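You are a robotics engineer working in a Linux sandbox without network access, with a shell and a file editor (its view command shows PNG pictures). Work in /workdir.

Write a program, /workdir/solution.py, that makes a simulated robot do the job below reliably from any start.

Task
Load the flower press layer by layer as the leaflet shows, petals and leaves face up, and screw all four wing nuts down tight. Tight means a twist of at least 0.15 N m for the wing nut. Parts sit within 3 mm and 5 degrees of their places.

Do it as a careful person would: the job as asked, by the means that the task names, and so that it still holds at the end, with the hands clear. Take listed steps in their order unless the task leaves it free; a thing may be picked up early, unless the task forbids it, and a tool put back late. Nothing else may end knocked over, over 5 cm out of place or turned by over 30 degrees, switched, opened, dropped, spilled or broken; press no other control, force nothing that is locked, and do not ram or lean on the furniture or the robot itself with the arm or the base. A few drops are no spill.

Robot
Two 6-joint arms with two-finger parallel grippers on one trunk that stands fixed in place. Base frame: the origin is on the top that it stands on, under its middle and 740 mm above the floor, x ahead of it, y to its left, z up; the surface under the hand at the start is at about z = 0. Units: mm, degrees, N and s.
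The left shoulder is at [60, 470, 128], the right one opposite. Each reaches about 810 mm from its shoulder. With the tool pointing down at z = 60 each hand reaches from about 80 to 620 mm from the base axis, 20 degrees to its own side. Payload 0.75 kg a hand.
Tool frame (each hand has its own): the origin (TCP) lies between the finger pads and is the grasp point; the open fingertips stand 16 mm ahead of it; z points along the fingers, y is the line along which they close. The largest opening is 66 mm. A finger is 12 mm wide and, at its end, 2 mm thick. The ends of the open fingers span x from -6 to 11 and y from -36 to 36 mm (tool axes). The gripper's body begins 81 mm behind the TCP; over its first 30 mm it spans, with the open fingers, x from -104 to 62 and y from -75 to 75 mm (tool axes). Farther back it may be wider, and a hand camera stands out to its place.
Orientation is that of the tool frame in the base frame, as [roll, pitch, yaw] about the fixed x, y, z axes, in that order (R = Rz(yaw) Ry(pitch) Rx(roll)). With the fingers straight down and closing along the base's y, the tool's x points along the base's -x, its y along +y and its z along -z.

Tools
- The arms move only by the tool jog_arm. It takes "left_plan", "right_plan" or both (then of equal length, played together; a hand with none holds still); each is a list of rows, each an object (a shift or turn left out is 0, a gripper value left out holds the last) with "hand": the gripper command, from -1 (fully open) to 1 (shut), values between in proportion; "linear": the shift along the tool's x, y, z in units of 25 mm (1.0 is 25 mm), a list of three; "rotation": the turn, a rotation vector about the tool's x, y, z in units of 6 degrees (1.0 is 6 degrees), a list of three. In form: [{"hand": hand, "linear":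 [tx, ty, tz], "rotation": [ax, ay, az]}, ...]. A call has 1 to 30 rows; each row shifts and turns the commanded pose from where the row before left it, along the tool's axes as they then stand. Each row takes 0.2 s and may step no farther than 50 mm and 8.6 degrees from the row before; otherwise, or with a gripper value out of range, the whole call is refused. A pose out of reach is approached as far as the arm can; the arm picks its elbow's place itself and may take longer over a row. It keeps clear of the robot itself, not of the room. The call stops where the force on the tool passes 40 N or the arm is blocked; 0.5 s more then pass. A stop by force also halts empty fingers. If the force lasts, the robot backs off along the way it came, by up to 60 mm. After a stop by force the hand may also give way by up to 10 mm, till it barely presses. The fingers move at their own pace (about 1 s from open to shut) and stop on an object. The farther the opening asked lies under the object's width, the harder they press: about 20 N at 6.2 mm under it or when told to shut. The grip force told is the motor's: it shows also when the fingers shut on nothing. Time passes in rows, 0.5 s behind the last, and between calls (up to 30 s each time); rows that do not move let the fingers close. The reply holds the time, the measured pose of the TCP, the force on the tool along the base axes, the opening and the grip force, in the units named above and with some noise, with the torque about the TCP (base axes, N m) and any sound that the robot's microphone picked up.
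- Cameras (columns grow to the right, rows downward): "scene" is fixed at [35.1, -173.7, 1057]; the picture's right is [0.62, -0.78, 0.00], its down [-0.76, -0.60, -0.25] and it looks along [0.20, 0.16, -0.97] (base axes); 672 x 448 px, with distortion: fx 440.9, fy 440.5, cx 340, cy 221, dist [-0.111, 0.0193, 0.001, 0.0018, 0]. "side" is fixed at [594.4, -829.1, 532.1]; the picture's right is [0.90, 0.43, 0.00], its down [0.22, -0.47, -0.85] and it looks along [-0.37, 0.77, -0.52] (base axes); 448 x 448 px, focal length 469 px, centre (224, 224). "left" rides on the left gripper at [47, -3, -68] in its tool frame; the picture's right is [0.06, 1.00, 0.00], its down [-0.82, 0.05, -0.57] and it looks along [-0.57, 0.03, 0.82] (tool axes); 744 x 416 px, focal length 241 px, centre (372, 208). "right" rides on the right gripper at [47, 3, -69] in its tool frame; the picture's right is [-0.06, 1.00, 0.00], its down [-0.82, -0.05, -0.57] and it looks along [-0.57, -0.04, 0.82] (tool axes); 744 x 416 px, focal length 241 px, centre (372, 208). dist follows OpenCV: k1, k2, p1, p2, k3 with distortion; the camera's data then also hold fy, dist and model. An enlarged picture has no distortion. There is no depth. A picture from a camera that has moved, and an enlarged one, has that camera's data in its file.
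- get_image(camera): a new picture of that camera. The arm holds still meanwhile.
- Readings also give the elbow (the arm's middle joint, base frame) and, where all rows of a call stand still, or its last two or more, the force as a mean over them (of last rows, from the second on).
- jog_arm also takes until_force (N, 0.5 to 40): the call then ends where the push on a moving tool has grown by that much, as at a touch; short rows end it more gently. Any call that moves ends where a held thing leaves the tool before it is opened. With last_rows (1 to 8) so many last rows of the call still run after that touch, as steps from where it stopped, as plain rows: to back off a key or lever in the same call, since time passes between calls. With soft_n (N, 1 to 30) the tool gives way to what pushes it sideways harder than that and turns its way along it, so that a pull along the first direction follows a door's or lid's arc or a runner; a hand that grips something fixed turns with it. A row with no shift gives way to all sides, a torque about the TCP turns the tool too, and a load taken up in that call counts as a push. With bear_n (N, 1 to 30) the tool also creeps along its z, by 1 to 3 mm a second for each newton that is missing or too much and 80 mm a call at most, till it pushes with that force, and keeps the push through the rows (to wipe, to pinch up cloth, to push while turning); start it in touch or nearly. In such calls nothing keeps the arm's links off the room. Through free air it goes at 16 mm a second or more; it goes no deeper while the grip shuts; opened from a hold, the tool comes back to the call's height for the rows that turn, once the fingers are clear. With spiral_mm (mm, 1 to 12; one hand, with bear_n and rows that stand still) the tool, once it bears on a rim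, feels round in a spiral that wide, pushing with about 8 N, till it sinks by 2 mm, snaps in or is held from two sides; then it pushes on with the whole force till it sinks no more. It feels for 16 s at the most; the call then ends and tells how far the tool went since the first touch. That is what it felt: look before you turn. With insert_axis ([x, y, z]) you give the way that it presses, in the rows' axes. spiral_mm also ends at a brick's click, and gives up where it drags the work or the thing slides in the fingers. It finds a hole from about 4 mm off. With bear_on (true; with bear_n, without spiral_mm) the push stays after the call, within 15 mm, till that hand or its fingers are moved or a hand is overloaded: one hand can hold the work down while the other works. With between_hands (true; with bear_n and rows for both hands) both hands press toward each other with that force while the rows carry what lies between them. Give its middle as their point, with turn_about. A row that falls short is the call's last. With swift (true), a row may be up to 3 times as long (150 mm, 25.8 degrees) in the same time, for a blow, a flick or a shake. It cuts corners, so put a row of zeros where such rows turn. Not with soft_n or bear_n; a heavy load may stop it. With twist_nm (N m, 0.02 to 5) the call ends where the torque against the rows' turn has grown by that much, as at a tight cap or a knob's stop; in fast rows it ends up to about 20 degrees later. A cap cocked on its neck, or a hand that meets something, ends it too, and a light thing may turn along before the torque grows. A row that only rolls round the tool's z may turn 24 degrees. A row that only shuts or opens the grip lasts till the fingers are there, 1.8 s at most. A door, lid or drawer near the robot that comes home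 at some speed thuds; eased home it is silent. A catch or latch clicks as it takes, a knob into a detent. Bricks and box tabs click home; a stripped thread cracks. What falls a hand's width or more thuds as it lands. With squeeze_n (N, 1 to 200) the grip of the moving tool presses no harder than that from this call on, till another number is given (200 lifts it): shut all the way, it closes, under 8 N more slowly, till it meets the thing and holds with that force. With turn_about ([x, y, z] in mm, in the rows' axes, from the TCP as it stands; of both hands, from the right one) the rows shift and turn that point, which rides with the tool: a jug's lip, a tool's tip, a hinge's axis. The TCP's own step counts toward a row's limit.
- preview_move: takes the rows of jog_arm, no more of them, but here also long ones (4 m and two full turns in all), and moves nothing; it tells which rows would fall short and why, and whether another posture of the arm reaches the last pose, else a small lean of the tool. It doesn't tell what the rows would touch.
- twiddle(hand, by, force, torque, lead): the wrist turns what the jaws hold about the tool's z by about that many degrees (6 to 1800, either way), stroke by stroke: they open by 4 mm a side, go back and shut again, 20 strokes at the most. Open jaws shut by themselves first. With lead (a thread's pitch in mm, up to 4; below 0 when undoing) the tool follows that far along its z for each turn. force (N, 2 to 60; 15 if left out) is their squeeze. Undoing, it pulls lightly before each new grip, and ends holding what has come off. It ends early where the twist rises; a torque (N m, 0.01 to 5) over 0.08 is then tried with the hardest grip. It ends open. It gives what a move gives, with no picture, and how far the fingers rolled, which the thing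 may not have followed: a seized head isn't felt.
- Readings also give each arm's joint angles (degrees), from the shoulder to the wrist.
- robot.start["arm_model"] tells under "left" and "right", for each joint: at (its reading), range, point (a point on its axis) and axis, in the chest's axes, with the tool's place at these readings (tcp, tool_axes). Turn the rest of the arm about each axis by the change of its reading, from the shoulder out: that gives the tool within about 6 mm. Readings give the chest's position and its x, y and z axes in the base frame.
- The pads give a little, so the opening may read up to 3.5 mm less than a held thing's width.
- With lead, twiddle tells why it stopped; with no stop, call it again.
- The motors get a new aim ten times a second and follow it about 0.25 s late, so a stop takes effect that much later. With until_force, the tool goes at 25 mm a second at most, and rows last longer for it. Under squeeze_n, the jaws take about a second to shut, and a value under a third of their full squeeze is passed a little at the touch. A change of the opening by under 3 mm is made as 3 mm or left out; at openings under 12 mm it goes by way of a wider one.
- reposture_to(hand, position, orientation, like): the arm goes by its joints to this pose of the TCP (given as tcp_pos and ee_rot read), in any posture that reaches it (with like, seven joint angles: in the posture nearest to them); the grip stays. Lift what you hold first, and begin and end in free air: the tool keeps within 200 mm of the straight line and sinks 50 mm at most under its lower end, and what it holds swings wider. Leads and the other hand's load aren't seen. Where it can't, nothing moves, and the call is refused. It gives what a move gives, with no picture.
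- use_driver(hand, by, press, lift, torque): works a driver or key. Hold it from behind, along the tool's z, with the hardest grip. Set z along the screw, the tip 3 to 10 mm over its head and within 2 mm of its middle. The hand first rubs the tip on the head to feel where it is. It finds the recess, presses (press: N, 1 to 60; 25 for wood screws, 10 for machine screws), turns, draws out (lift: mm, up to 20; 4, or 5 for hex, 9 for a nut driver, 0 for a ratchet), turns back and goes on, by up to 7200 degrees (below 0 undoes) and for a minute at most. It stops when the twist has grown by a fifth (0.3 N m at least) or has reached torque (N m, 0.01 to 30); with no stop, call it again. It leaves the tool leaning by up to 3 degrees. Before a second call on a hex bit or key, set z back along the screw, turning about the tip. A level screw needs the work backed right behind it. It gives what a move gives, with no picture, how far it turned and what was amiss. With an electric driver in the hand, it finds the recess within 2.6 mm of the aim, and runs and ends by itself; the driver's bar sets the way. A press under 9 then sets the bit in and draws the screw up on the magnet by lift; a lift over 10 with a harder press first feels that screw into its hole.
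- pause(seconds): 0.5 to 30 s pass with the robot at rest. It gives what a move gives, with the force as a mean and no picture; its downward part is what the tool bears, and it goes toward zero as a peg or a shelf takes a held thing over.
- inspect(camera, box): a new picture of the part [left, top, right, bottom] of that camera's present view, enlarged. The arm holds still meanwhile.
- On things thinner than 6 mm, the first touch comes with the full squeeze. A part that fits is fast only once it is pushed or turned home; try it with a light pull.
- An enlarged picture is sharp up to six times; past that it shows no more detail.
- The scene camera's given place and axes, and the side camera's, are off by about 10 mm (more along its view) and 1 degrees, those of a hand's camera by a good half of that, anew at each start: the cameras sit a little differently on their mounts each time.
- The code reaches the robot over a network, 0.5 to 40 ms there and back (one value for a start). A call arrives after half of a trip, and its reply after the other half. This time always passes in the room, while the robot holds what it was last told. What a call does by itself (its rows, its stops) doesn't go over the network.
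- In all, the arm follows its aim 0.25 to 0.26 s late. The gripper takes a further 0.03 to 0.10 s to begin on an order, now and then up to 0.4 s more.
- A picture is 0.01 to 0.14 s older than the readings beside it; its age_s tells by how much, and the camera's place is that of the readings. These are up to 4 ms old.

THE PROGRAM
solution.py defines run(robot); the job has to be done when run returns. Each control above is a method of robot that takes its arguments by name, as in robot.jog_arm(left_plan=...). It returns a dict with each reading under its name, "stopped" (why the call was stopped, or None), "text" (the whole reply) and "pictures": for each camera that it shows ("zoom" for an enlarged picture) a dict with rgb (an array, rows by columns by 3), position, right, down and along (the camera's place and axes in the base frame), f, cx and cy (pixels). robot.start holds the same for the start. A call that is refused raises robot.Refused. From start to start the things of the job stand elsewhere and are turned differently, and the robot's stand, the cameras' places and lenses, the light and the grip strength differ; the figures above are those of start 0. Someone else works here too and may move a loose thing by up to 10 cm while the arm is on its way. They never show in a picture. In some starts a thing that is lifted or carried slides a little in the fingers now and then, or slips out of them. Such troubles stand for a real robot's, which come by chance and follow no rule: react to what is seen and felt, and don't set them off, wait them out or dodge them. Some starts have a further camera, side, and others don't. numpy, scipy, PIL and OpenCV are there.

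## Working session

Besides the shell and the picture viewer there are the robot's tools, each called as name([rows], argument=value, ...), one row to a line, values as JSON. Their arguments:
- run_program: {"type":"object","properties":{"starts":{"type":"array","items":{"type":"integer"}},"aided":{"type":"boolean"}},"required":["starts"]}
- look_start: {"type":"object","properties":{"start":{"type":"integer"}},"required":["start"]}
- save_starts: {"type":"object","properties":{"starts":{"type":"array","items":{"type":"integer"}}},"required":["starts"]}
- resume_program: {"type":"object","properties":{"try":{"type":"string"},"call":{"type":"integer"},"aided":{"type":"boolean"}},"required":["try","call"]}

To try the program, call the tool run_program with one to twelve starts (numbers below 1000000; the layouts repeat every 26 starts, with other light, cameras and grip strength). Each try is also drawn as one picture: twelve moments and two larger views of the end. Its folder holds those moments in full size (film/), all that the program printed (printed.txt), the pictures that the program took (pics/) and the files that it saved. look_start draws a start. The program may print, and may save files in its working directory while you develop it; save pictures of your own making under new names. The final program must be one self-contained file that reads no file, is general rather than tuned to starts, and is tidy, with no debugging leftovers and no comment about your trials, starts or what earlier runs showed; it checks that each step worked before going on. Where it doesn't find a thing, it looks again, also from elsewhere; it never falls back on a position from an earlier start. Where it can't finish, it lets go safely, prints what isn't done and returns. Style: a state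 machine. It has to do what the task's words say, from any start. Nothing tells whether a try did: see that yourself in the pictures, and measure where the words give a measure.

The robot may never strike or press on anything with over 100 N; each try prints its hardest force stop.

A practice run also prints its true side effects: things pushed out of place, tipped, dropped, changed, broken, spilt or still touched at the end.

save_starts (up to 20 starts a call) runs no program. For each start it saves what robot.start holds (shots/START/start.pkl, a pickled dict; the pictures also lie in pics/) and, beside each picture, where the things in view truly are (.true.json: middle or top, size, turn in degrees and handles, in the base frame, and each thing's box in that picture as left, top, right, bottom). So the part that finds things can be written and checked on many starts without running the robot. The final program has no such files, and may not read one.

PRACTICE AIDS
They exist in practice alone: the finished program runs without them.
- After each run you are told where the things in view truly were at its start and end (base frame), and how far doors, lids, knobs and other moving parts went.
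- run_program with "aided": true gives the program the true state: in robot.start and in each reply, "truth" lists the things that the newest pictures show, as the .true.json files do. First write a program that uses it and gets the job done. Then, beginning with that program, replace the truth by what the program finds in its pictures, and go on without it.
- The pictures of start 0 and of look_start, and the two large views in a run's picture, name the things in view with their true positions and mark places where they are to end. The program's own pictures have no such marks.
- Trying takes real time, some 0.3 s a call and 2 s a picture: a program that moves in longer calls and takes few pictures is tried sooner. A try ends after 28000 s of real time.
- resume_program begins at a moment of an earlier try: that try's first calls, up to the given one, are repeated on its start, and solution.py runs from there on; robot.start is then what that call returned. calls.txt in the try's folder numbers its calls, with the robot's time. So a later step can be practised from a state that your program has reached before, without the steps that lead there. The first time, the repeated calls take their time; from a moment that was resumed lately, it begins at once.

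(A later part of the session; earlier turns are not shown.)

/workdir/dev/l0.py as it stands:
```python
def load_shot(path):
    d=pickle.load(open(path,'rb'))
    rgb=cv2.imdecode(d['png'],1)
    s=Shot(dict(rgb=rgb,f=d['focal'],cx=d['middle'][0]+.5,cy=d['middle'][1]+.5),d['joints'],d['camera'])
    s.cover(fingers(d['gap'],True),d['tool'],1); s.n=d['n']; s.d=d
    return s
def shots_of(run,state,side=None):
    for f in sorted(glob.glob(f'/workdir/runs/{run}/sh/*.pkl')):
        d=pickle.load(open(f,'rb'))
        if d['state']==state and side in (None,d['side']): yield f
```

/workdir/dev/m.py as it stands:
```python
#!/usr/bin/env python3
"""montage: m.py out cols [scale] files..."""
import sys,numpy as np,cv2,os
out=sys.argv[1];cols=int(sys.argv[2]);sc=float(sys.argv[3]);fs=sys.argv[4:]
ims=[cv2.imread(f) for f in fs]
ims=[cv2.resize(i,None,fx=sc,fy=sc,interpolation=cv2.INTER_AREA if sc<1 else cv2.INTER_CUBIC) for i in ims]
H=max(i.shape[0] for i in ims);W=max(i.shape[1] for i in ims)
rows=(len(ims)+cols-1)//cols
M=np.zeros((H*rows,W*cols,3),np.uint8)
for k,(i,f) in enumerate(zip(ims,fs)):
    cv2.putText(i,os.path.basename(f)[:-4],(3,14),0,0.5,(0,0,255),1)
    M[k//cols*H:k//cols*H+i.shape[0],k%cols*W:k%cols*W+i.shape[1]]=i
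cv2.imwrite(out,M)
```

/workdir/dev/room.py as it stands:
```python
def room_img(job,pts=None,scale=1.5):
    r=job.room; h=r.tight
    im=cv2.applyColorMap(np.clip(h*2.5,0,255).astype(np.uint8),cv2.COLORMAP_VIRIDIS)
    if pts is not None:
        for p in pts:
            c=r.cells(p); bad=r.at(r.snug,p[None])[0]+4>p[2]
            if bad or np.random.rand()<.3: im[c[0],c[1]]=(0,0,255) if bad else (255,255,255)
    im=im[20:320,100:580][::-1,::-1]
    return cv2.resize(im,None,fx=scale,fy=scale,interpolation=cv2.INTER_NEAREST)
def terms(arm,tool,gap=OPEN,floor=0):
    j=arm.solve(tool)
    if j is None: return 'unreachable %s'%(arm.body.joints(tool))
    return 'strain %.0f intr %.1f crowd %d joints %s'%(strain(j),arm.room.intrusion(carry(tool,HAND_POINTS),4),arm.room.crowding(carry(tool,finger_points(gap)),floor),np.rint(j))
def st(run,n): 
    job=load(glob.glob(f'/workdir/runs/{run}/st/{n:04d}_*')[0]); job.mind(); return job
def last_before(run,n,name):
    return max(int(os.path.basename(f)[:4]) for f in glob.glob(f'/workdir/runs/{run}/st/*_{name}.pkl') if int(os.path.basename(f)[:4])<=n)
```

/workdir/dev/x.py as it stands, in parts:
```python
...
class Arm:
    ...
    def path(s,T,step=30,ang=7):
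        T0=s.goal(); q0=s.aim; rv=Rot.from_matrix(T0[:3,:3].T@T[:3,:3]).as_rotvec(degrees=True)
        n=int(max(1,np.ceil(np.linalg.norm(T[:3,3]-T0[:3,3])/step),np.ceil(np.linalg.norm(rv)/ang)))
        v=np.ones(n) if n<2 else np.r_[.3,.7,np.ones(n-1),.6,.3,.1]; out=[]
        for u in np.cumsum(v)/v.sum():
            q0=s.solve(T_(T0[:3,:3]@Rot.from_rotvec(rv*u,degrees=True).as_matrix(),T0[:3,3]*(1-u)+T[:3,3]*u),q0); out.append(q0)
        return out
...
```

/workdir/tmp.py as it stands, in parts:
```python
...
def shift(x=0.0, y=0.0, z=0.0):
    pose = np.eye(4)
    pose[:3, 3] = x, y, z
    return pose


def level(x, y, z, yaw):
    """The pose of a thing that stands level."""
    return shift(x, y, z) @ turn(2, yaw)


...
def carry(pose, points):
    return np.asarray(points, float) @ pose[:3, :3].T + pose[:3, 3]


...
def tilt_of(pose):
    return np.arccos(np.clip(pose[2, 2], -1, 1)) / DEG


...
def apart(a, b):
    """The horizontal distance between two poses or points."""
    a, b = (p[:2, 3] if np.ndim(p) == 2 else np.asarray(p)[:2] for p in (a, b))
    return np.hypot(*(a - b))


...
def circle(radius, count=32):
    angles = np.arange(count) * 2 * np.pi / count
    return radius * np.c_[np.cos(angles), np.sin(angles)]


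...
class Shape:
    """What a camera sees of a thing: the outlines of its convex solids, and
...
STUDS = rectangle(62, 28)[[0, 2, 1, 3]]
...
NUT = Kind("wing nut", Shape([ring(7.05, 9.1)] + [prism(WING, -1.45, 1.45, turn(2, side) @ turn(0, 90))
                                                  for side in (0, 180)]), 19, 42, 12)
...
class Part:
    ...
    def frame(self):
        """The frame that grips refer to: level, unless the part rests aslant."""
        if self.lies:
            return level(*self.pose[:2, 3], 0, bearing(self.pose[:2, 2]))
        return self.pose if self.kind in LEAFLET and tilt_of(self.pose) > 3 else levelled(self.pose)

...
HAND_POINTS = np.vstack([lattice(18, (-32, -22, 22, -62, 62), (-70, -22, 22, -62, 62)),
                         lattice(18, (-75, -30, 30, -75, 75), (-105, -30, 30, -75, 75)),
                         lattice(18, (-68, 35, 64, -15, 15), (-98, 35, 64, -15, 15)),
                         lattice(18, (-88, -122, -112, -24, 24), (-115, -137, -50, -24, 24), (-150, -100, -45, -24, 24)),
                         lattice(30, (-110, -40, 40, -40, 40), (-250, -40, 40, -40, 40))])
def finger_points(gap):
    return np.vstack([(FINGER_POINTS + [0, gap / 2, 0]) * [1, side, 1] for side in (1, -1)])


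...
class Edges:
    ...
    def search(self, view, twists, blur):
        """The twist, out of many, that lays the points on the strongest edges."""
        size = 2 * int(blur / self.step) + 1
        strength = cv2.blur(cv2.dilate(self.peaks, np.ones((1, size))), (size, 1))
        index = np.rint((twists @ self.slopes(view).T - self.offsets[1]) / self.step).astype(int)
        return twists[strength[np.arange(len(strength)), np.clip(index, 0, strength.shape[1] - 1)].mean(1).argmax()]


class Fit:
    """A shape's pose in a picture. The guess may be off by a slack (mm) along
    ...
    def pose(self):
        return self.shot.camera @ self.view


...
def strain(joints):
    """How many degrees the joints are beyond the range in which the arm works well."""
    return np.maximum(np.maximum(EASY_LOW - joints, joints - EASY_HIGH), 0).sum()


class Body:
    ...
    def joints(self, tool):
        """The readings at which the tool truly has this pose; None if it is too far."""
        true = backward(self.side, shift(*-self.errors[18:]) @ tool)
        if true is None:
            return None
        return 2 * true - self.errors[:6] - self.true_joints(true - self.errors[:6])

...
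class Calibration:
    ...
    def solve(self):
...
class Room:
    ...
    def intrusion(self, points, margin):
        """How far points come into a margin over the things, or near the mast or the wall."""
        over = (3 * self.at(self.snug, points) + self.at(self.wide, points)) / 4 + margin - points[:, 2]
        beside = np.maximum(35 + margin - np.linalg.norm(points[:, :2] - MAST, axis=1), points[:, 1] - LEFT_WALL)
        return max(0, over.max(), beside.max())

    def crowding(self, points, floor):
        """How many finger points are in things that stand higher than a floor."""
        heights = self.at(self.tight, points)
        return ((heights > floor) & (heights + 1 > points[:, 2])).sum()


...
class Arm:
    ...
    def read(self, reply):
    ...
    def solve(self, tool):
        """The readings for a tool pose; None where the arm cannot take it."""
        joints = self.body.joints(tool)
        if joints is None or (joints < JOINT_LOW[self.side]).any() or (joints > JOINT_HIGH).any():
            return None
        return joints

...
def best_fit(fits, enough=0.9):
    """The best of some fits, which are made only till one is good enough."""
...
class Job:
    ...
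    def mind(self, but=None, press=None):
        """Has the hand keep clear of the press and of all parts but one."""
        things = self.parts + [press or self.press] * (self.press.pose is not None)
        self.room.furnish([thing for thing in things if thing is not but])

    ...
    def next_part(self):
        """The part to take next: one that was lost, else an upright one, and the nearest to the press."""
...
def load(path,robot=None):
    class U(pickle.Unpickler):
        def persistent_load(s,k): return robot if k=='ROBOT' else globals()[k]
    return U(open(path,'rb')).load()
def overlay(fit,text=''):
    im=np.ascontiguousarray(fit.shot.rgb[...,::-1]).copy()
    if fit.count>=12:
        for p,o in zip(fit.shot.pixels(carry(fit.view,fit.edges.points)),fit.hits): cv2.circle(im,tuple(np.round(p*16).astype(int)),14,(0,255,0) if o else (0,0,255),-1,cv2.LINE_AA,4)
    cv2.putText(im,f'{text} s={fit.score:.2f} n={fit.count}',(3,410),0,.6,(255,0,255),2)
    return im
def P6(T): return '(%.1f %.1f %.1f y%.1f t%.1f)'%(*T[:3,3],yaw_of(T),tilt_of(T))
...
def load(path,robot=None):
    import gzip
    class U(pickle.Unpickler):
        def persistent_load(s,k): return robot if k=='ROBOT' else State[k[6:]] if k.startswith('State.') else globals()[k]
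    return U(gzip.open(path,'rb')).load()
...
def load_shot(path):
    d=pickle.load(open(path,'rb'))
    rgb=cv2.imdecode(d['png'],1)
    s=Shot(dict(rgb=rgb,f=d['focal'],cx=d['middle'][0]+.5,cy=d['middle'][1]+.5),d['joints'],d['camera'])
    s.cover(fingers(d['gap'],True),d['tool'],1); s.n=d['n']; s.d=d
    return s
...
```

```bash
cd /workdir && python3 dev/m.py v/a.jpg 3 0.62 runs/048_start7/ov/{1370,1374,1426,1433,1439,1473,1504,1506,1534}_wing_nut.jpg; grep -n "TIGHTEN" -A6 runs/048_start2/trace.txt | cut -c1-130 | tail -22;  grep "reach_nut" runs/048_start{5,23}/trace.txt | awk '{print $5,$9,$11}' | tr '\n' ';'
```

```text
527-    [1480] reach_nut wing_nut s=0.90 n=184 (271.4 -36.3 64.2 y92.5 t2.1) 
528-[1486 2465s]    creep 6 calls, miss [ 0.79 -0.25 -0.59]
529:[1528 2504s] == TIGHTEN right L9 C4 N4 (212.8 -72.6 0.4 y55.1 t0.0)
530-    [1533] sight press s=0.93 n=207 (212.7 -72.7 1.0 y55.4 t0.2) 
531-    [1534] reach_nut wing_nut s=0.89 n=182 (271.6 -36.4 65.4 y99.1 t2.3) 
532-    [1537] reach_nut wing_nut s=0.88 n=178 (271.6 -36.2 64.7 y99.2 t0.5) 
533-[1541 2524s]    creep 4 calls, miss [-0.41 -0.29 -1.31]
534:[1561 2544s] == TIGHTEN right L9 C4 N4 (212.8 -72.4 1.0 y55.4 t0.0)
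535-    [1565] sight press s=0.96 n=228 (213.2 -71.5 0.9 y55.4 t0.3) 
536-    [1566] reach_nut wing_nut s=0.84 n=173 (154.8 -106.2 67.6 y106.9 t0.9) 
537-    [1571] reach_nut wing_nut s=0.84 n=173 (154.7 -106.0 67.7 y105.8 t1.0) 
538-[1574 2562s]    creep 3 calls, miss [-0.   -0.59 -0.52]
539:[1619 2603s] == TIGHTEN right L9 C4 N4 (213.1 -71.8 0.9 y55.4 t0.0)
540-    [1624] sight press s=0.93 n=218 (213.0 -71.3 1.4 y55.2 t0.4) 
541-    [1625] reach_nut wing_nut s=0.84 n=170 (154.8 -106.0 67.3 y112.4 t1.0) 
542-    [1629] reach_nut wing_nut s=0.88 n=166 (154.6 -105.4 65.6 y112.3 t0.9) 
543-[1632 2625s]    creep 3 calls, miss [-0.17 -0.08  0.05]
544:[1659 2647s] == TIGHTEN right L9 C4 N4 (213.0 -71.8 1.4 y55.2 t0.0)
545-    [1663] sight press s=0.95 n=79 (213.4 -71.9 1.1 y55.1 t0.0) 
546-    [1664] reach_nut wing_nut s=0.57 n=166 (226.1 -4.6 68.7 y125.9 t2.3) 
547-[1664 2653s] !! TROUBLE the nut is not to be seen on its stud
548-[1664 2653s] == RECOVER right L9 C4 N4 (213.4 -71.9 1.1 y55.1 t0.0)
s=0.95 71.2 t0.7);s=0.91 70.2 t0.7);s=0.95 71.1 t0.6);s=0.91 70.4 t1.2);s=0.99 71.5 t0.8);s=0.89 70.4 t0.7);s=0.94 71.0 t0.6);s=0.91 70.4 t1.1);s=0.87 67.1 t0.5);s=0.86 66.8 t0.7);s=0.95 66.3 t0.6);s=0.88 66.0 t0.5);s=0.80 67.7 t1.1);s=0.89 66.4 t1.0);s=0.95 66.2 t1.5);s=0.91 65.0 t1.6);s=0.89 65.1 t1.8);s=0.88 65.6 t0.8);s=0.85 62.5 t0.6);s=0.86 63.2 t2.5);s=0.86 66.8 t0.5);s=0.89 63.7 t2.7);s=0.91 64.1 t2.7);s=0.87 64.1 t2.4);s=0.93 65.3 t1.6);s=0.85 65.5 t2.0);s=0.77 66.1 t0.7);s=0.90 65.8 t1.0);s=0.86 66.6 t0.8);s=0.84 65.2 t1.1);s=0.84 65.2 t0.3);s=0.90 64.2 t1.6);s=0.80 64.9 t1.1);s=0.91 65.2 t1.1);s=0.88 65.8 t0.5);s=0.92 63.0 t1.3);s=0.96 65.5 t0.8);s=0.92 63.0 t2.7);s=0.92 64.0 t0.6);s=0.87 64.0 t1.2);s=0.90 65.7 t0.4);s=0.92 64.8 t1.0);s=0.85 64.9 t1.5);s=0.92 63.7 t3.0);s=0.86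 62.3 t1.4);s=0.94 63.8 t1.6);s=0.90 64.3 t0.9);s=0.89 64.6 t1.3);s=0.97 72.2 t0.5);s=0.90 70.1 t1.1);s=0.95 72.7 t0.7);s=0.81 69.6 t1.0);s=0.91 69.7 t1.6);s=0.99 72.3 t0.7);s=0.91 69.9 t2.1);s=0.87 70.5 t2.3);s=0.94 72.7 t0.6);s=0.85 72.8 t0.5);s=0.91 67.7 t0.4);s=0.83 64.1 t1.2);s=0.77 61.9 t2.2);s=0.83 63.4 t1.5);s=0.95 68.4 t0.6);s=0.84 67.9 t1.0);s=0.88 65.2 t1.0);s=0.83 63.3 t1.4);s=0.91 64.3 t1.3);s=0.89 67.5 t0.7);s=0.88 65.5 t2.2);s=0.94 66.6 t1.1);s=0.85 66.0 t1.9);s=0.86 68.5 t0.4);s=0.90 68.4 t0.8);s=0.89 68.1 t0.7);s=0.89 67.9 t1.0);s=0.92 65.8 t0.8);s=0.85 66.5 t1.2);s=0.91 65.2 t1.0);s=0.86 64.9 t1.5);s=0.92 67.0 t0.5);s=0.92 66.9 t0.8);s=0.93 67.8 t0.7);s=0.91 67.8 t0.7);
```

View /workdir/v/a.jpg

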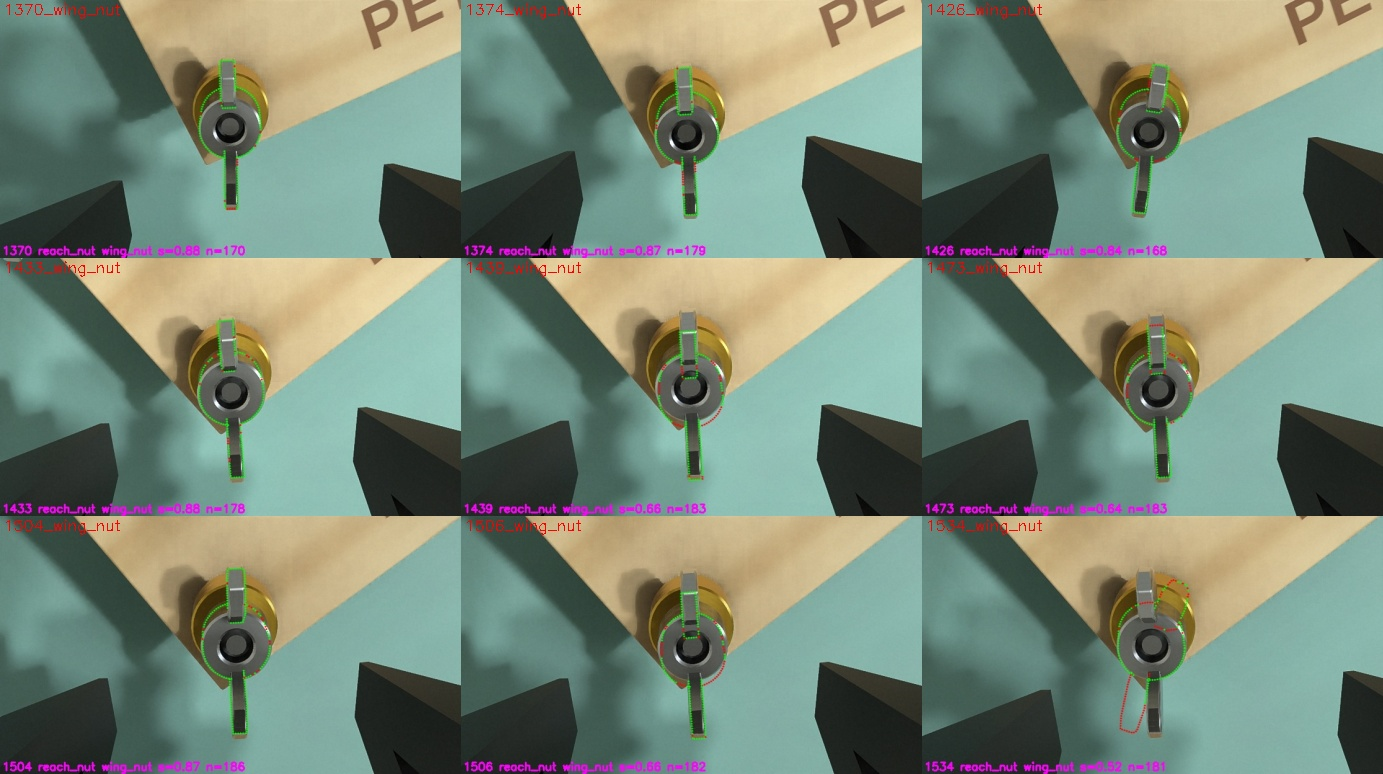

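```bash
cd /workdir && cat > dev/t1.py <<'EOF'
import re
def st_before(run,n): return sorted(f for f in glob.glob(f'/workdir/runs/{run}/st/*.pkl') if int(os.path.basename(f)[:4])<n)[-1]
S0=NUT.shape
SH={'plain':S0,'rim':Shape(S0.solids,[(circle(6.75),9.1)]),'rim2':Shape(S0.solids,[(circle(6.75),9.1),(circle(3.9),9.1)]),'rim3':Shape(S0.solids,[(circle(6.75),9.1),(circle(3.2),9.1)])}
res={k:[] for k in SH}
for run in ['048_start%d'%k for k in (2,5,7,23)]:
    tr=open(f'/workdir/runs/{run}/trace.txt').read().split('\n'); state=None
    for l in tr:
        m=re.search(r'== (\w+)',l)
        if m: state=m[1]
        m=re.search(r'sight press s=[\d.]+ n=\d+ \(([-\d.]+) ([-\d.]+) ([-\d.]+) y([-\d.]+)',l)
        if m: pp=level(*map(float,m.groups()))
        m=re.search(r'\[(\d+)\] reach_nut wing_nut s=([\d.]+) n=\d+ \(([-\d.]+) ([-\d.]+) ([-\d.]+)',l)
        if m and state=='TIGHTEN':
            s=load_shot(f'/workdir/runs/{run}/sh/{int(m[1]):04d}.pkl')
            foot=min((pp@shift(*p) for p in STUDS),key=lambda f:apart(f,np.array([float(m[3]),float(m[4])])))
            for k,sh in SH.items():
                f=best_fit((Fit(s,sh,foot@level(0,0,z,yaw),3,15,(2,1,0.5,10)) for z in (66,68.5) for yaw in range(0,180,30)),0.85)
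                res[k].append((f.score,f.pose[2,3]-foot[2,3],apart(f.pose,foot),tilt_of(f.pose)))
                if run.endswith('7') and k=='rim2': cv2.imwrite(f'/tmp/o_{s.n}.jpg',overlay(f,str(s.n)))
for k,r in res.items():
    r=np.array(r); print(k,len(r),'score',np.percentile(r[:,0],[0,5,25,50]),'z',np.percentile(r[:,1],[0,10,50,90,100]),'xy',np.percentile(r[:,2],[50,90,100]),'tilt',r[:,3].max())
EOF
cat solution.py dev/l0.py dev/room.py dev/t1.py > tmp.py && python3 tmp.py; python3 dev/m.py v/a.jpg 3 0.62 /tmp/o_{1370,1426,1439,1473,1534,1232}.jpg runs/048_start2/ov/1664_wing_nut.jpg
```

```text
plain 94 score [0.51 0.68 0.81 0.87] z [64.58 65.28 65.85 67.22 68.9 ] xy [0.76 1.32 3.09] tilt 0.5213464732981566
rim 94 score [0.66 0.81 0.86 0.89] z [64.63 64.9  65.44 66.13 68.49] xy [0.86 1.28 2.28] tilt 0.5951028625699928
rim2 94 score [0.81 0.84 0.88 0.9 ] z [64.41 64.95 65.43 65.89 67.31] xy [0.82 1.21 2.24] tilt 0.5935505089298112
rim3 94 score [0.73 0.82 0.86 0.89] z [64.39 64.98 65.36 66.79 68.65] xy [0.83 1.27 2.35] tilt 0.6288574179411912
```

View /workdir/v/a.jpg

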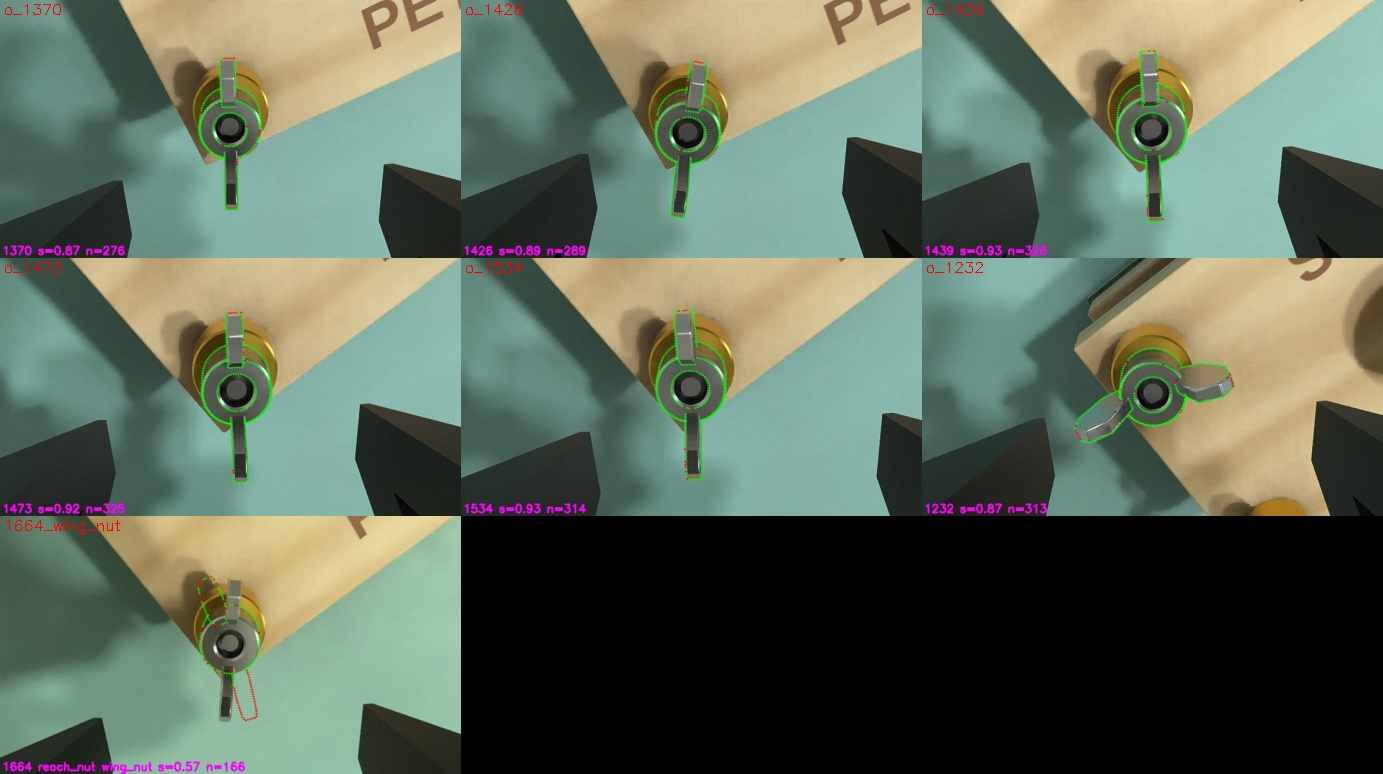

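```bash
cd /workdir && t(){ echo "--- $1"; awk -v n=$2 -v k=$3 '{if (match($0,/\[[0-9]+/)) {x=substr($0,RSTART+1,RLENGTH-1)+0; if (x>=n-k && x<=n) print}}' runs/048_start$1/trace.txt | cut -c1-140; }; t 7 1054 22; t 2 912 22; t 2 1243 22; t 22 104 22; t 23 732 14; grep "parts" runs/048_start23/trace.txt | cut -c1-420;  python3 dev/m.py v/a.jpg 3 0.62 runs/048_start7/ov/1054_wing_nut.jpg runs/048_start2/ov/{0912,1243}_wing_nut.jpg runs/048_start22/ov/0104_wing_nut.jpg runs/048_start3/ov/{0060,0063}_collar.jpg
```

```text
--- 7
    [1035] pick wing_nut s=0.84 n=242 (304.5 -390.8 4.8 y170.2 t90.1) 
[1038 1694s]    creep 3 calls, miss [0.49 1.58 0.89]
    [1042] check_load wing_nut s=0.94 n=173 (300.3 -393.9 20.3 y171.6 t95.1) 
    [1046] check_load wing_nut s=0.93 n=249 (309.2 -396.2 28.6 y157.6 t22.9) 
[1050 1711s]    creep 3 calls, miss [ 0.22 -1.31  0.5 ]
    [1054] fit_small_part collar s=0.38 n=76 (306.8 -385.1 9.0 y131.4 t89.9) 
    [1054] fit_small_part wing_nut s=0.38 n=107 (308.4 -389.8 10.7 y156.4 t118.3) 
[1054 1715s] !! TROUBLE the wing nut has not stayed where it was put
[1054 1715s] == RECOVER right L9 C4 N3 (213.9 -60.9 1.0 y39.4 t0.0)
--- 2
[891 1462s]    creep 4 calls, miss [-1.13  1.08  1.47]
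    [896] check_load wing_nut s=0.87 n=155 (122.9 -190.5 21.3 y-106.9 t88.8) 
    [903] check_load wing_nut s=0.98 n=242 (117.8 -188.2 33.7 y72.3 t21.0) 
[908 1497s]    creep 3 calls, miss [-0.59 -0.07  0.15]
    [912] fit_small_part collar s=0.33 n=184 (116.9 -188.8 -0.5 y-0.0 t0.0) 
    [912] fit_small_part wing_nut s=0.36 n=151 (108.3 -189.7 6.5 y96.2 t85.7) 
[912 1501s] !! TROUBLE the wing nut has not stayed where it was put
[912 1501s] == RECOVER right L9 C4 N1 (215.2 -66.3 0.3 y56.2 t0.0)
--- 2
    [1221] pick wing_nut s=0.94 n=248 (291.1 -211.1 5.6 y84.9 t89.2) 
[1225 1995s]    creep 4 calls, miss [ 0.22  0.24 -0.09]
    [1229] check_load wing_nut s=0.95 n=182 (286.0 -214.4 17.8 y84.8 t91.6) 
    [1234] check_load wing_nut s=0.97 n=248 (298.6 -217.4 33.5 y-133.5 t21.4) 
[1239 2017s]    creep 3 calls, miss [-0.53 -1.03  0.16]
    [1243] fit_small_part collar s=0.34 n=177 (295.5 -206.5 9.4 y65.2 t92.7) 
    [1243] fit_small_part wing_nut s=0.43 n=147 (300.7 -227.3 7.0 y-152.7 t82.6) 
[1243 2021s] !! TROUBLE the wing nut has not stayed where it was put
[1243 2021s] == RECOVER right L9 C4 N2 (214.4 -69.3 1.3 y56.1 t0.0)
--- 22
    [84] pick wing_nut s=0.96 n=226 (179.4 -88.7 7.8 y-156.6 t90.1) 
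[87 146s]    creep 3 calls, miss [-0.28 -0.32  0.89]
    [91] check_load wing_nut s=0.82 n=154 (178.0 -96.0 13.6 y-156.4 t89.7) 
    [95] check_load wing_nut s=0.86 n=229 (310.9 -532.3 34.9 y149.5 t18.1) 
[100 168s]    creep 3 calls, miss [-0.66 -0.15  0.09]
    [104] fit_small_part collar s=0.41 n=71 (314.7 -520.1 8.9 y121.9 t91.7) 
    [104] fit_small_part wing_nut s=0.34 n=99 (313.6 -525.0 10.7 y141.3 t118.1) 
[104 172s] !! TROUBLE the wing nut has not stayed where it was put
[104 172s] == RECOVER right L0 C0 N0 (311.1 -134.9 0.0 y98.3 t0.0)
--- 23
    [720] count_part collar s=0.95 n=307 (304.2 -36.0 58.6 y-16.4 t0.4) 
[720 1134s] == SET_COLLAR right L9 C3 N0 (237.1 -45.1 2.2 y-16.4 t0.0)
    [723] pick collar s=0.70 n=256 (357.8 -501.7 -0.3 y0.0 t0.7) 
    [727] pick collar s=0.94 n=349 (357.8 -501.6 -0.4 y0.0 t0.8) 
[730 1150s]    creep 3 calls, miss [ 0.52 -0.29  0.47]
[732 1154s] !! TROUBLE the fingers missed the collar
[732 1154s] == RECOVER right L9 C3 N0 (237.1 -45.1 2.2 y-16.4 t0.0)
[56 98s] parts wing nut(202.3 -293.7 7.0 y51.6 t89.8) wing nut(226.2 -110.8 6.7 y29.4 t89.8) wing nut(228.0 -359.1 6.8 y-40.9 t89.2) collar(285.9 -126.6 0.6 y-0.0 t0.1) collar(382.0 29.8 0.4 y-0.0 t0.0) top board(400.0 -331.6 -1.4 y158.1 t0.0) collar(358.7 -505.9 0.1 y-0.0 t0.1) collar(127.7 -297.8 0.9 y-0.0 t0.2) wing nut(174.9 -133.9 7.4 y3.8 t88.6)
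[254 445s] parts wing nut(199.3 -291.9 6.7 y52.8 t89.9) wing nut(226.0 -356.7 6.9 y-40.9 t88.5) wing nut(319.4 -453.5 -0.4 y158.5 t0.2) collar(374.6 33.9 0.4 y-0.0 t0.0) top board(397.6 -327.4 -1.5 y158.9 t0.0) collar(358.5 -502.8 0.0 y0.0 t0.1) collar(411.8 -466.6 0.2 y0.0 t0.1) wing nut(309.2 -548.7 6.9 y111.9 t89.2) collar(124.9 -297.3 0.6 y-0.0 t0.2)
[269 472s] parts card(222.5 124.9 17.8 y174.0 t0.3) card(230.0 214.6 16.8 y175.5 t0.2) card(237.4 304.5 16.4 y-3.1 t0.2) white blotter(397.2 110.9 19.1 y176.8 t0.1) pink blotter(405.7 200.4 17.5 y173.8 t0.3) pad(415.0 290.6 16.4 y175.3 t0.3) green blotter(421.0 379.0 19.6 y-2.9 t0.5) card(245.2 393.7 18.2 y174.1 t0.3)
[762 1199s] parts wing nut(317.6 -454.1 -0.0 y158.8 t0.1) wing nut(199.1 -291.5 7.2 y52.8 t90.0) wing nut(225.8 -356.4 7.0 y-40.8 t88.5) collar(263.4 -509.1 0.3 y0.0 t0.1)
[1203 2005s] parts wing nut(309.4 -548.5 7.0 y112.0 t88.8)
```

View /workdir/v/a.jpg

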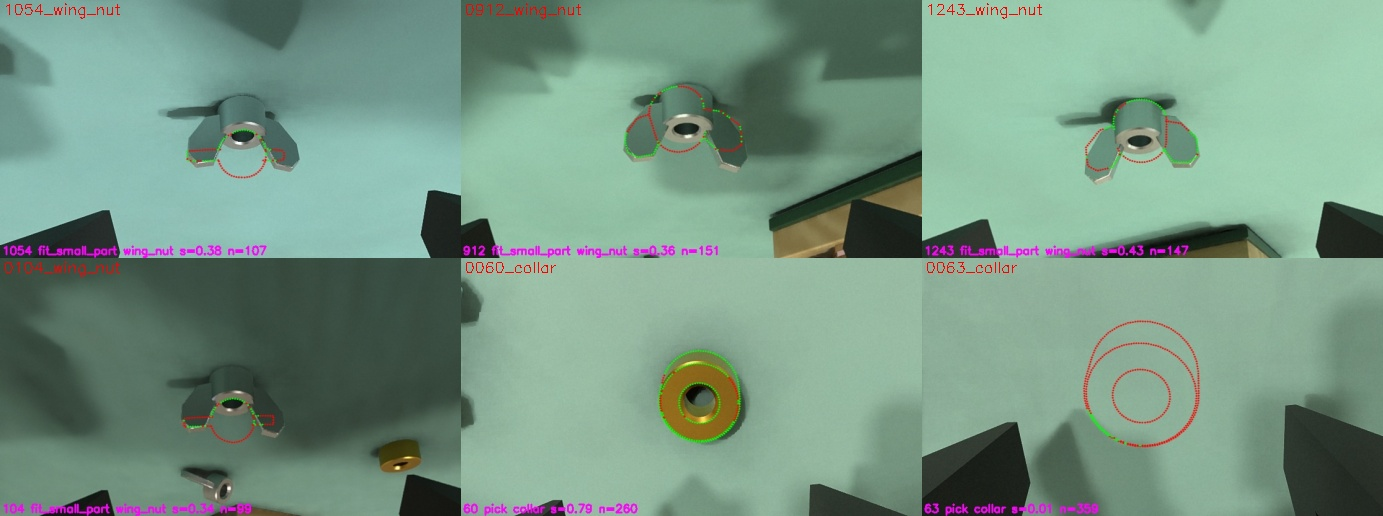

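```bash
cd /workdir && cat > t.sh <<'EOF'
#!/bin/bash
# t.sh run from to
awk -v a=$2 -v n=$3 '{if (match($0,/\[[0-9]+/)) {x=substr($0,RSTART+1,RLENGTH-1)+0; if (x>=a && x<=n) print}}' /workdir/runs/$1/trace.txt | cut -c1-${4:-140}
EOF
chmod +x t.sh; ./t.sh 048_start23 738 762 | grep -v "collar s=0.[0-5]"; echo; ./t.sh 048_start2 296 336 400; echo; ./t.sh 048_start12 672 906 330| grep -v "fit_small\|find_press"
```

```text
    [738] find_press press s=0.86 n=530 (236.3 -44.9 2.1 y-16.6 t0.8) 
[738 1164s] == SURVEY right L9 C3 N0 (236.3 -44.9 0.0 y-16.6 t0.0)
    [741] fit_small_part collar s=0.67 n=129 (320.8 -455.0 9.0 y-67.0 t91.8) 
    [741] fit_small_part wing_nut s=0.78 n=119 (317.6 -454.1 -0.0 y158.8 t0.1) 
    [742] fit_small_part wing_nut s=0.56 n=130 (308.8 -548.6 7.0 y111.4 t91.1) 
    [745] fit_small_part wing_nut s=0.87 n=149 (199.1 -291.5 7.2 y52.8 t90.0) 
    [746] fit_small_part wing_nut s=0.93 n=143 (225.8 -356.4 7.0 y-40.8 t88.5) 
    [757] fit_small_part collar s=0.74 n=161 (263.4 -509.1 0.3 y0.0 t0.1) 
    [757] fit_small_part wing_nut s=0.35 n=100 (267.5 -506.7 -0.0 y120.8 t0.0) 
    [758] fit_small_part collar s=0.71 n=106 (316.3 -541.3 9.0 y-68.8 t91.4) 
    [758] fit_small_part wing_nut s=0.58 n=112 (309.2 -547.2 7.0 y110.7 t87.5) 
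[762 1199s] parts wing nut(317.6 -454.1 -0.0 y158.8 t0.1) wing nut(199.1 -291.5 7.2 y52.8 t90.0) wing nut(225.8 -356.4 7.0 y-40.8 t88.5) col
[762 1199s] == CHECK_STUD right L9 C3 N0 (236.3 -44.9 0.0 y-16.6 t0.0)

    [296] sight press s=0.92 n=437 (214.5 -66.2 0.2 y56.1 t0.2) 
[296 496s] == LAY_LAYER left L3 C0 N0 (214.6 -66.4 0.2 y56.1 t0.0)
    [300] pick green_blotter s=0.99 n=413 (446.1 487.9 17.8 y174.9 t0.3) 
    [303] pick green_blotter s=0.99 n=455 (445.8 488.2 17.6 y174.9 t0.0) 
[306 513s]    creep 3 calls, miss [0.04 0.24 0.6 ]
    [310] check_load green_blotter s=0.99 n=388 (442.2 488.4 25.5 y174.9 t1.8) 
[312 522s] !! TROUBLE stopped in row 7 (left hand): the held thing left the tool; the commanded pose is now the measured one
[312 522s] == RECOVER left L3 C0 N0 (214.6 -66.4 0.2 y56.1 t0.0)
[313 523s] == FIND_PRESS left L3 C0 N0 (214.6 -66.4 0.2 y56.1 t0.0)
    [317] find_press press s=0.97 n=573 (214.4 -65.6 -0.3 y56.0 t0.2) 
[317 529s] == SURVEY left L3 C0 N0 (214.4 -65.6 0.0 y56.0 t0.0)
    [319] find_sheets card s=0.98 n=248 (414.3 220.0 16.4 y174.8 t0.3) 
    [321] find_sheets card s=0.86 n=139 (260.9 419.7 16.6 y-3.3 t0.4) 
    [323] find_sheets card s=0.92 n=184 (414.6 221.0 16.9 y174.7 t0.3) 
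    [325] find_sheets card s=0.62 n=145 (613.3 143.6 8.8 y3.1 t2.1) 
    [327] find_sheets card s=0.70 n=268 (435.9 400.4 12.7 y173.0 t3.8) 
    [329] find_sheets card s=0.49 n=209 (422.2 283.6 -0.1 y155.8 t0.0) 
    [331] find_sheets card s=0.98 n=272 (260.3 419.4 16.9 y174.9 t0.2) 
    [333] find_sheets card s=0.65 n=245 (241.3 233.2 -0.2 y172.6 t11.1) 
[333 563s] parts green blotter(454.0 438.0 16.6 y2.0 t0.6) white blotter(414.6 221.0 16.9 y174.7 t0.3) card(270.8 508.9 16.4 y171.9 t0.1) card(260.3 419.4 16.9 y174.9 t0.2)
[333 563s] == SIGHT_PRESS left L3 C0 N0 (214.4 -65.6 0.0 y56.0 t0.0)
    [335] sight_press green_blotter s=0.96 n=411 (214.0 -65.1 28.8 y56.7 t0.7) 
    [336] sight press s=0.96 n=436 (214.5 -66.0 0.1 y56.1 t0.2) 
[336 569s] == LAY_LAYER left L3 C0 N0 (214.6 -66.3 0.1 y56.1 t0.0)

    [672] count_part collar s=0.91 n=326 (201.6 15.1 57.4 y147.4 t0.3) 
[672 1119s] == SET_COLLAR right L9 C1 N0 (238.6 -41.0 0.4 y147.4 t0.0)
    [676] pick collar s=0.83 n=257 (71.8 -142.1 1.8 y0.0 t0.8) 
    [679] pick collar s=0.90 n=352 (71.3 -142.0 2.1 y0.0 t1.0) 
[682 1134s]    creep 3 calls, miss [-0.01 -0.29 -0.32]
    [686] check_load collar s=0.98 n=208 (72.1 -149.4 13.7 y0.2 t1.4) 
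[688 1143s] !! TROUBLE stopped in row 13 (right hand): the held thing left the tool; the commanded pose is now the measured one
[688 1143s] == RECOVER right L9 C1 N0 (238.6 -41.0 0.4 y147.4 t0.0)
[691 1146s] == FIND_PRESS right L9 C1 N0 (238.6 -41.0 0.4 y147.4 t0.0)
[694 1149s] == SURVEY right L9 C1 N0 (239.2 -40.6 0.0 y147.4 t0.0)
[719 1180s] parts collar(199.8 -85.4 0.3 y-0.0 t0.2) collar(200.9 -230.8 0.3 y-0.0 t0.1) wing nut(268.0 -272.4 7.0 y-110.5 t89.5) wing nut(309.0 -402.0 -0.2 y156.1 t0.1) wing nut(371.2 -412.3 0.3 y168.2 t0.1) collar(94.5 -347.9 -0.0 y-0.0 t0.1) wing nut(88.3 -1.1 7.5 y-42.1 t89.6)
[719 1180s] == CHECK_STUD right L9 C1 N0 (239.2 -40.6 0.0 y147.4 t0.0)
    [721] sight press s=0.85 n=425 (237.7 -41.6 0.3 y147.5 t0.3) 
    [722] count_part collar s=0.12 n=287 (278.5 -99.3 55.8 y147.5 t0.0) 
[722 1184s] == FETCH_PART right L9 C1 N0 (238.1 -41.7 0.3 y147.5 t0.0)
    [726] pick collar s=0.92 n=224 (198.7 -84.9 1.1 y-0.0 t0.4) 
    [731] pick collar s=0.99 n=309 (198.6 -85.0 1.5 y-0.0 t0.5) 
[734 1202s]    creep 3 calls, miss [ 0.45 -1.78  0.55]
    [738] check_load collar s=0.98 n=198 (199.9 -89.5 10.7 y-0.3 t0.8) 
    [742] check_load collar s=0.97 n=198 (123.9 -153.3 33.2 y80.0 t1.1) 
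[745 1219s]    creep 2 calls, miss [ 0.54 -0.8   0.22]
[749 1223s] == SET_COLLAR right L9 C1 N0 (238.1 -41.7 0.3 y147.5 t0.0)
    [753] pick collar s=0.79 n=256 (123.4 -154.1 1.0 y0.0 t0.7) 
    [757] pick collar s=0.90 n=352 (123.0 -154.1 1.4 y0.0 t1.0) 
[760 1243s]    creep 3 calls, miss [-0.52 -0.05  0.27]
    [764] check_load collar s=0.98 n=216 (122.9 -160.3 13.7 y0.2 t1.2) 
    [767] check_load collar s=0.97 n=184 (273.7 -100.7 120.7 y67.6 t0.7) 
    [768] sight press s=0.85 n=325 (237.8 -41.7 0.2 y147.4 t0.3) 
    [771] sight press s=0.78 n=314 (237.5 -41.5 0.1 y147.5 t0.4) 
    [772] spot_stud stud s=0.90 n=80 (274.5 -99.2 0.1 y147.5 t0.0) 
    [773] check_load collar s=0.97 n=187 (275.8 -99.5 107.1 y67.5 t0.1) 
    [776] check_load collar s=0.90 n=185 (273.9 -99.3 60.8 y67.4 t2.8) 
    [779] count_part collar s=0.91 n=312 (274.2 -99.5 56.7 y147.5 t0.3) 
[779 1264s] == SET_COLLAR right L9 C2 N0 (237.9 -41.6 0.1 y147.5 t0.0)
    [782] pick collar s=0.74 n=258 (199.4 -230.1 0.5 y0.0 t0.6) 
    [785] pick collar s=0.85 n=351 (199.1 -229.7 0.6 y0.0 t0.6) 
[788 1277s]    creep 3 calls, miss [ 0.19 -0.03  0.27]
    [792] check_load collar s=0.98 n=210 (196.9 -235.0 14.5 y0.4 t1.2) 
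    [795] check_load collar s=0.97 n=188 (171.0 -34.8 120.6 y77.1 t0.4) 
    [796] sight press s=0.82 n=402 (238.2 -39.9 0.3 y147.5 t0.5) 
    [799] sight press s=0.80 n=405 (238.0 -40.1 0.3 y147.5 t0.4) 
    [800] spot_stud stud s=0.92 n=63 (170.4 -31.2 0.3 y147.5 t0.0) 
    [801] check_load collar s=0.98 n=189 (171.2 -31.4 106.4 y77.4 t0.1) 
    [809] check_load collar s=0.95 n=189 (170.9 -31.4 60.5 y77.4 t0.9) 
    [812] count_part collar s=0.92 n=326 (171.0 -31.7 57.3 y147.5 t0.2) 
[812 1310s] !! TROUBLE there is no room for the hand
[812 1310s] == RECOVER right L9 C3 N0 (238.4 -40.5 0.3 y147.5 t0.0)
[814 1313s] == FIND_PRESS right L9 C3 N0 (238.4 -40.5 0.3 y147.5 t0.0)
[818 1317s] == SURVEY right L9 C3 N0 (239.1 -40.9 0.0 y147.3 t0.0)
[840 1345s] parts wing nut(267.8 -273.4 7.1 y-109.9 t93.9) wing nut(308.5 -401.9 -0.3 y156.0 t0.1) collar(94.6 -347.9 0.0 y-0.0 t0.1) wing nut(88.9 -0.8 7.1 y-42.8 t95.0)
[840 1345s] == CHECK_STUD right L9 C3 N0 (239.1 -40.9 0.0 y147.3 t0.0)
    [842] sight press s=0.94 n=176 (237.9 -42.1 0.1 y147.3 t0.3) 
    [843] count_part collar s=0.21 n=289 (309.0 -51.8 56.2 y147.3 t0.0) 
[843 1350s] !! TROUBLE there is no room for the hand
[843 1350s] == RECOVER right L9 C3 N0 (238.1 -41.8 0.1 y147.3 t0.0)
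[845 1352s] == FIND_PRESS right L9 C3 N0 (238.1 -41.8 0.1 y147.3 t0.0)
[848 1355s] == SURVEY right L9 C3 N0 (239.2 -40.3 0.0 y147.4 t0.0)
[869 1379s] parts wing nut(267.3 -273.4 6.7 y-110.9 t93.0) wing nut(308.2 -401.8 -0.3 y156.2 t0.1) wing nut(372.6 -412.1 -0.4 y-12.4 t0.1) wing nut(88.6 -1.3 7.2 y-42.0 t90.0) collar(96.0 -348.2 0.1 y0.0 t0.1)
[869 1379s] == CHECK_STUD right L9 C3 N0 (239.2 -40.3 0.0 y147.4 t0.0)
    [871] sight press s=0.79 n=318 (239.5 -42.6 0.3 y147.5 t0.3) 
    [872] count_part collar s=0.33 n=325 (310.2 -52.4 55.4 y147.5 t0.0) 
[872 1386s] !! TROUBLE there is no room for the hand
[872 1386s] == RECOVER right L9 C3 N0 (239.4 -43.0 0.3 y147.5 t0.0)
[874 1388s] == FIND_PRESS right L9 C3 N0 (239.4 -43.0 0.3 y147.5 t0.0)
[877 1393s] == SURVEY right L9 C3 N0 (239.4 -40.8 0.0 y147.3 t0.0)
[898 1419s] parts wing nut(267.5 -273.4 7.3 y-109.5 t94.6) wing nut(372.8 -410.4 -0.2 y-12.7 t0.0) wing nut(307.0 -402.4 0.1 y156.5 t0.1) collar(95.5 -348.6 0.4 y-0.0 t0.1) wing nut(89.3 -1.5 7.3 y-43.5 t97.5)
[898 1419s] == CHECK_STUD right L9 C3 N0 (239.4 -40.8 0.0 y147.3 t0.0)
    [901] sight press s=0.90 n=400 (238.1 -41.3 0.3 y147.4 t0.0) 
    [902] count_part collar s=0.11 n=291 (304.3 -50.1 56.5 y147.4 t0.0) 
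[902 1428s] == FETCH_PART right L9 C3 N0 (238.2 -41.3 0.3 y147.4 t0.0)
    [905] pick collar s=0.92 n=240 (95.1 -347.7 0.7 y-0.0 t0.2) 
[906 1434s] !! TROUBLE the arm fell short
[906 1434s] == RECOVER right L9 C3 N0 (238.2 -41.3 0.3 y147.4 t0.0)
```

```bash
cd /workdir && ./t.sh 048_start12 818 840 | grep -v "collar s=0.[0-5]"; cat > dev/t1.py <<'EOF'
job=load('/workdir/runs/048_start12/st/0902_FETCH_PART.pkl')
p=job.next_part(); print(P6(p.pose)); job.mind(p); a=job.right
r=[]
for b,g in p.grips:
    t=p.frame@g; j=a.body.joints(t)
    if j is not None: r.append((b+strain(j)+ (1000 if a.solve(t) is None else 0),b,j,job.room.intrusion(carry(t,HAND_POINTS),4),job.room.crowding(carry(t,finger_points(38)),0)))
for x in sorted(r,key=lambda x:x[0])[:14]: print(*x)
print(a.body.errors)
s=pickle.load(open('/workdir/shots/0/start.pkl','rb')) if os.path.exists('/workdir/shots/0/start.pkl') else None
if s: print([ (j['range']) for j in s['arm_model']['right']['joints']] if isinstance(s['arm_model']['right'],dict) and 'joints' in s['arm_model']['right'] else s['arm_model']['right'])
EOF
cat solution.py dev/l0.py dev/room.py dev/t1.py > tmp.py && python3 tmp.py; tail -6 runs/048_start12/log.txt | cut -c1-330;  python3 dev/m.py v/a.jpg 3 0.62 runs/048_start23/ov/{0742,0758}_wing_nut.jpg runs/048_start12/ov/0905_collar.jpg
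```

```text
    [818] find_press press s=0.80 n=484 (239.1 -40.9 -0.2 y147.3 t0.5) 
[818 1317s] == SURVEY right L9 C3 N0 (239.1 -40.9 0.0 y147.3 t0.0)
    [821] fit_small_part wing_nut s=0.82 n=127 (267.8 -273.4 7.1 y-109.9 t93.9) 
    [822] fit_small_part wing_nut s=0.84 n=98 (308.5 -401.9 -0.3 y156.0 t0.1) 
    [833] fit_small_part collar s=0.63 n=50 (368.9 -417.0 9.0 y174.2 t90.8) 
    [833] fit_small_part wing_nut s=0.54 n=84 (372.9 -411.2 -0.1 y-11.4 t0.1) 
    [836] fit_small_part collar s=0.74 n=148 (94.6 -347.9 0.0 y-0.0 t0.1) 
    [836] fit_small_part wing_nut s=0.32 n=119 (100.8 -351.1 10.5 y-98.2 t121.0) 
    [837] fit_small_part wing_nut s=0.51 n=71 (369.9 -403.7 -0.0 y-11.7 t0.0) 
    [840] fit_small_part wing_nut s=0.80 n=137 (88.9 -0.8 7.1 y-42.8 t95.0) 
[840 1345s] parts wing nut(267.8 -273.4 7.1 y-109.9 t93.9) wing nut(308.5 -401.9 -0.3 y156.0 t0.1) collar(94.6 -347.9 0.0 y-0.0 t0.1) wing n
[840 1345s] == CHECK_STUD right L9 C3 N0 (239.1 -40.9 0.0 y147.3 t0.0)
(95.5 -348.6 0.4 y-0.0 t0.1)
27.31307645026655 18.666666666666668 [  56.34  -15.22  154.43   10.12   54.85 -147.97] 147.97055127654804 34
30.20629037435118 18.666666666666668 [ 96.75 -15.56 154.73 -19.87  54.64 152.25] 147.97055127654804 34
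30.207292941030033 22.0 [  43.9    -9.42  153.47   17.55   58.59 -150.74] 147.17809976808155 34
30.936714877333156 18.666666666666668 [  61.12  -13.19  152.59    6.45   56.17 -155.68] 64.56595161322696 34
32.44400065973463 22.0 [  50.24   -6.56  150.36   13.06   60.57 -156.09] 6.178099768081552 34
35.264711559622185 22.0 [  56.75   -4.4   147.85    8.55   62.25 -161.41] 53.68067715615297 34
35.33069814676597 22.0 [109.42  -9.89 153.95 -27.43  58.29 155.38] 154.51143310141487 34
35.49669411911684 18.666666666666668 [ 92.01 -13.45 152.82 -16.22  56.   160.01] 64.56595161322696 34
37.06169588492567 18.666666666666668 [  66.16  -11.78  151.23    2.71   57.15 -163.16] 64.56595161322696 30
37.50190130401134 22.0 [103.1   -6.92 150.77 -22.94  60.3  160.74] 6.178099768081552 34
1027.5049708753183 0 [ 76.25 -27.94 160.57  -4.62  44.77   1.67] 118.1492429383813 14
1027.554190740124 0 [ 75.8  -27.97 160.59  -4.62  44.78  16.22] 118.1492429383813 17
1027.570469101553 0 [ 76.7  -27.98 160.59  -4.62  44.79 -12.88] 118.1492429383813 19
1027.7151760347651 0 [ 75.37 -28.07 160.65  -4.62  44.82  30.79] 118.1492429383813 28
[-2.28 -0.51  0.17  4.63  2.93 -2.7   0.    0.12 -0.04 -0.69  0.1  -0.   -4.39  2.3   2.62 -0.01  0.    0.01  0.07 -1.48 -0.94]
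{'at': [50.02, 4.29, 0.0, 79.56, -0.05, 96.95, 49.75], 'range': [[-175.0, 175.0], [-104.0, 70.0], [0.0, 0.0], [2.0, 178.0], [-175.0, 175.0], [-105.0, 126.0], [-175.0, 175.0]], 'point': [[60.0, -470.0, -48.0], [60.0, -470.0, 0.0], [60.0, -470.0, 0.0], [112.6, -407.3, 294.7], [240.4, -254.9, 316.1], [304.3, -178.7, 326.8], [303.4, -179.9, 222.1]], 'axis': [[0.0, 0.0, 1.0], [-0.7662, 0.6426, 0.0], [0.0, 0.0, 0.0], [-0.7662, 0.6426, 0.0], [0.6389, 0.7618, 0.107], [-0.7662, 0.6427, -0.0009], [-0.0083, -0.0113, -0.9999]], 'slides': [False, False, False, False, False, False, False], 'tcp': [302.7, -181.0, 127.1], 'tool_axes': [[-1.0, -0.0038, 0.0076], [-0.0038, 0.9999, -0.0113], [-0.0075, -0.0113, -0.9999]]}
901 inspect 1427.5 right 0 {}      
902 inspect 1427.5 right 0 {}      
903 jog_arm 1431.4 right 16 {} [118.7, -340.3, 94.9] [50.9, -19.7, 0.0, 140.6, 10.6, 81.6, -147.8] [3.9, 5.1, -0.5] [-0.01, -0.1, -0.01] 38.4 0.1 right hand out of reach, approached as far as the arm can: row 15 (row 15: the arm would meet the robot's body; short by 7.0 mm and 1.0 degrees)
904 jog_arm 1433.0 right 5 {} [118.5, -340.8, 76.4] [50.8, -17.7, 0.0, 143.0, 10.8, 76.8, -148.8] [1.5, 0.6, 4.0] [-0.23, 0.11, 0.09] 38.4 0.2
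905 inspect 1433.0 right 0 {}      
906 jog_arm 1433.7 right 9 {} [115.6, -344.1, 67.4] [50.8, -16.9, 0.0, 144.6, 10.9, 74.9, -149.6] [1.2, -0.4, 4.4] [-0.21, 0.09, 0.08] 38.4 0.1 right hand out of reach, approached as far as the arm can: row 1 (row 1: the arm would meet the robot's body; short by 19.0 mm and 1.0 degrees)
```

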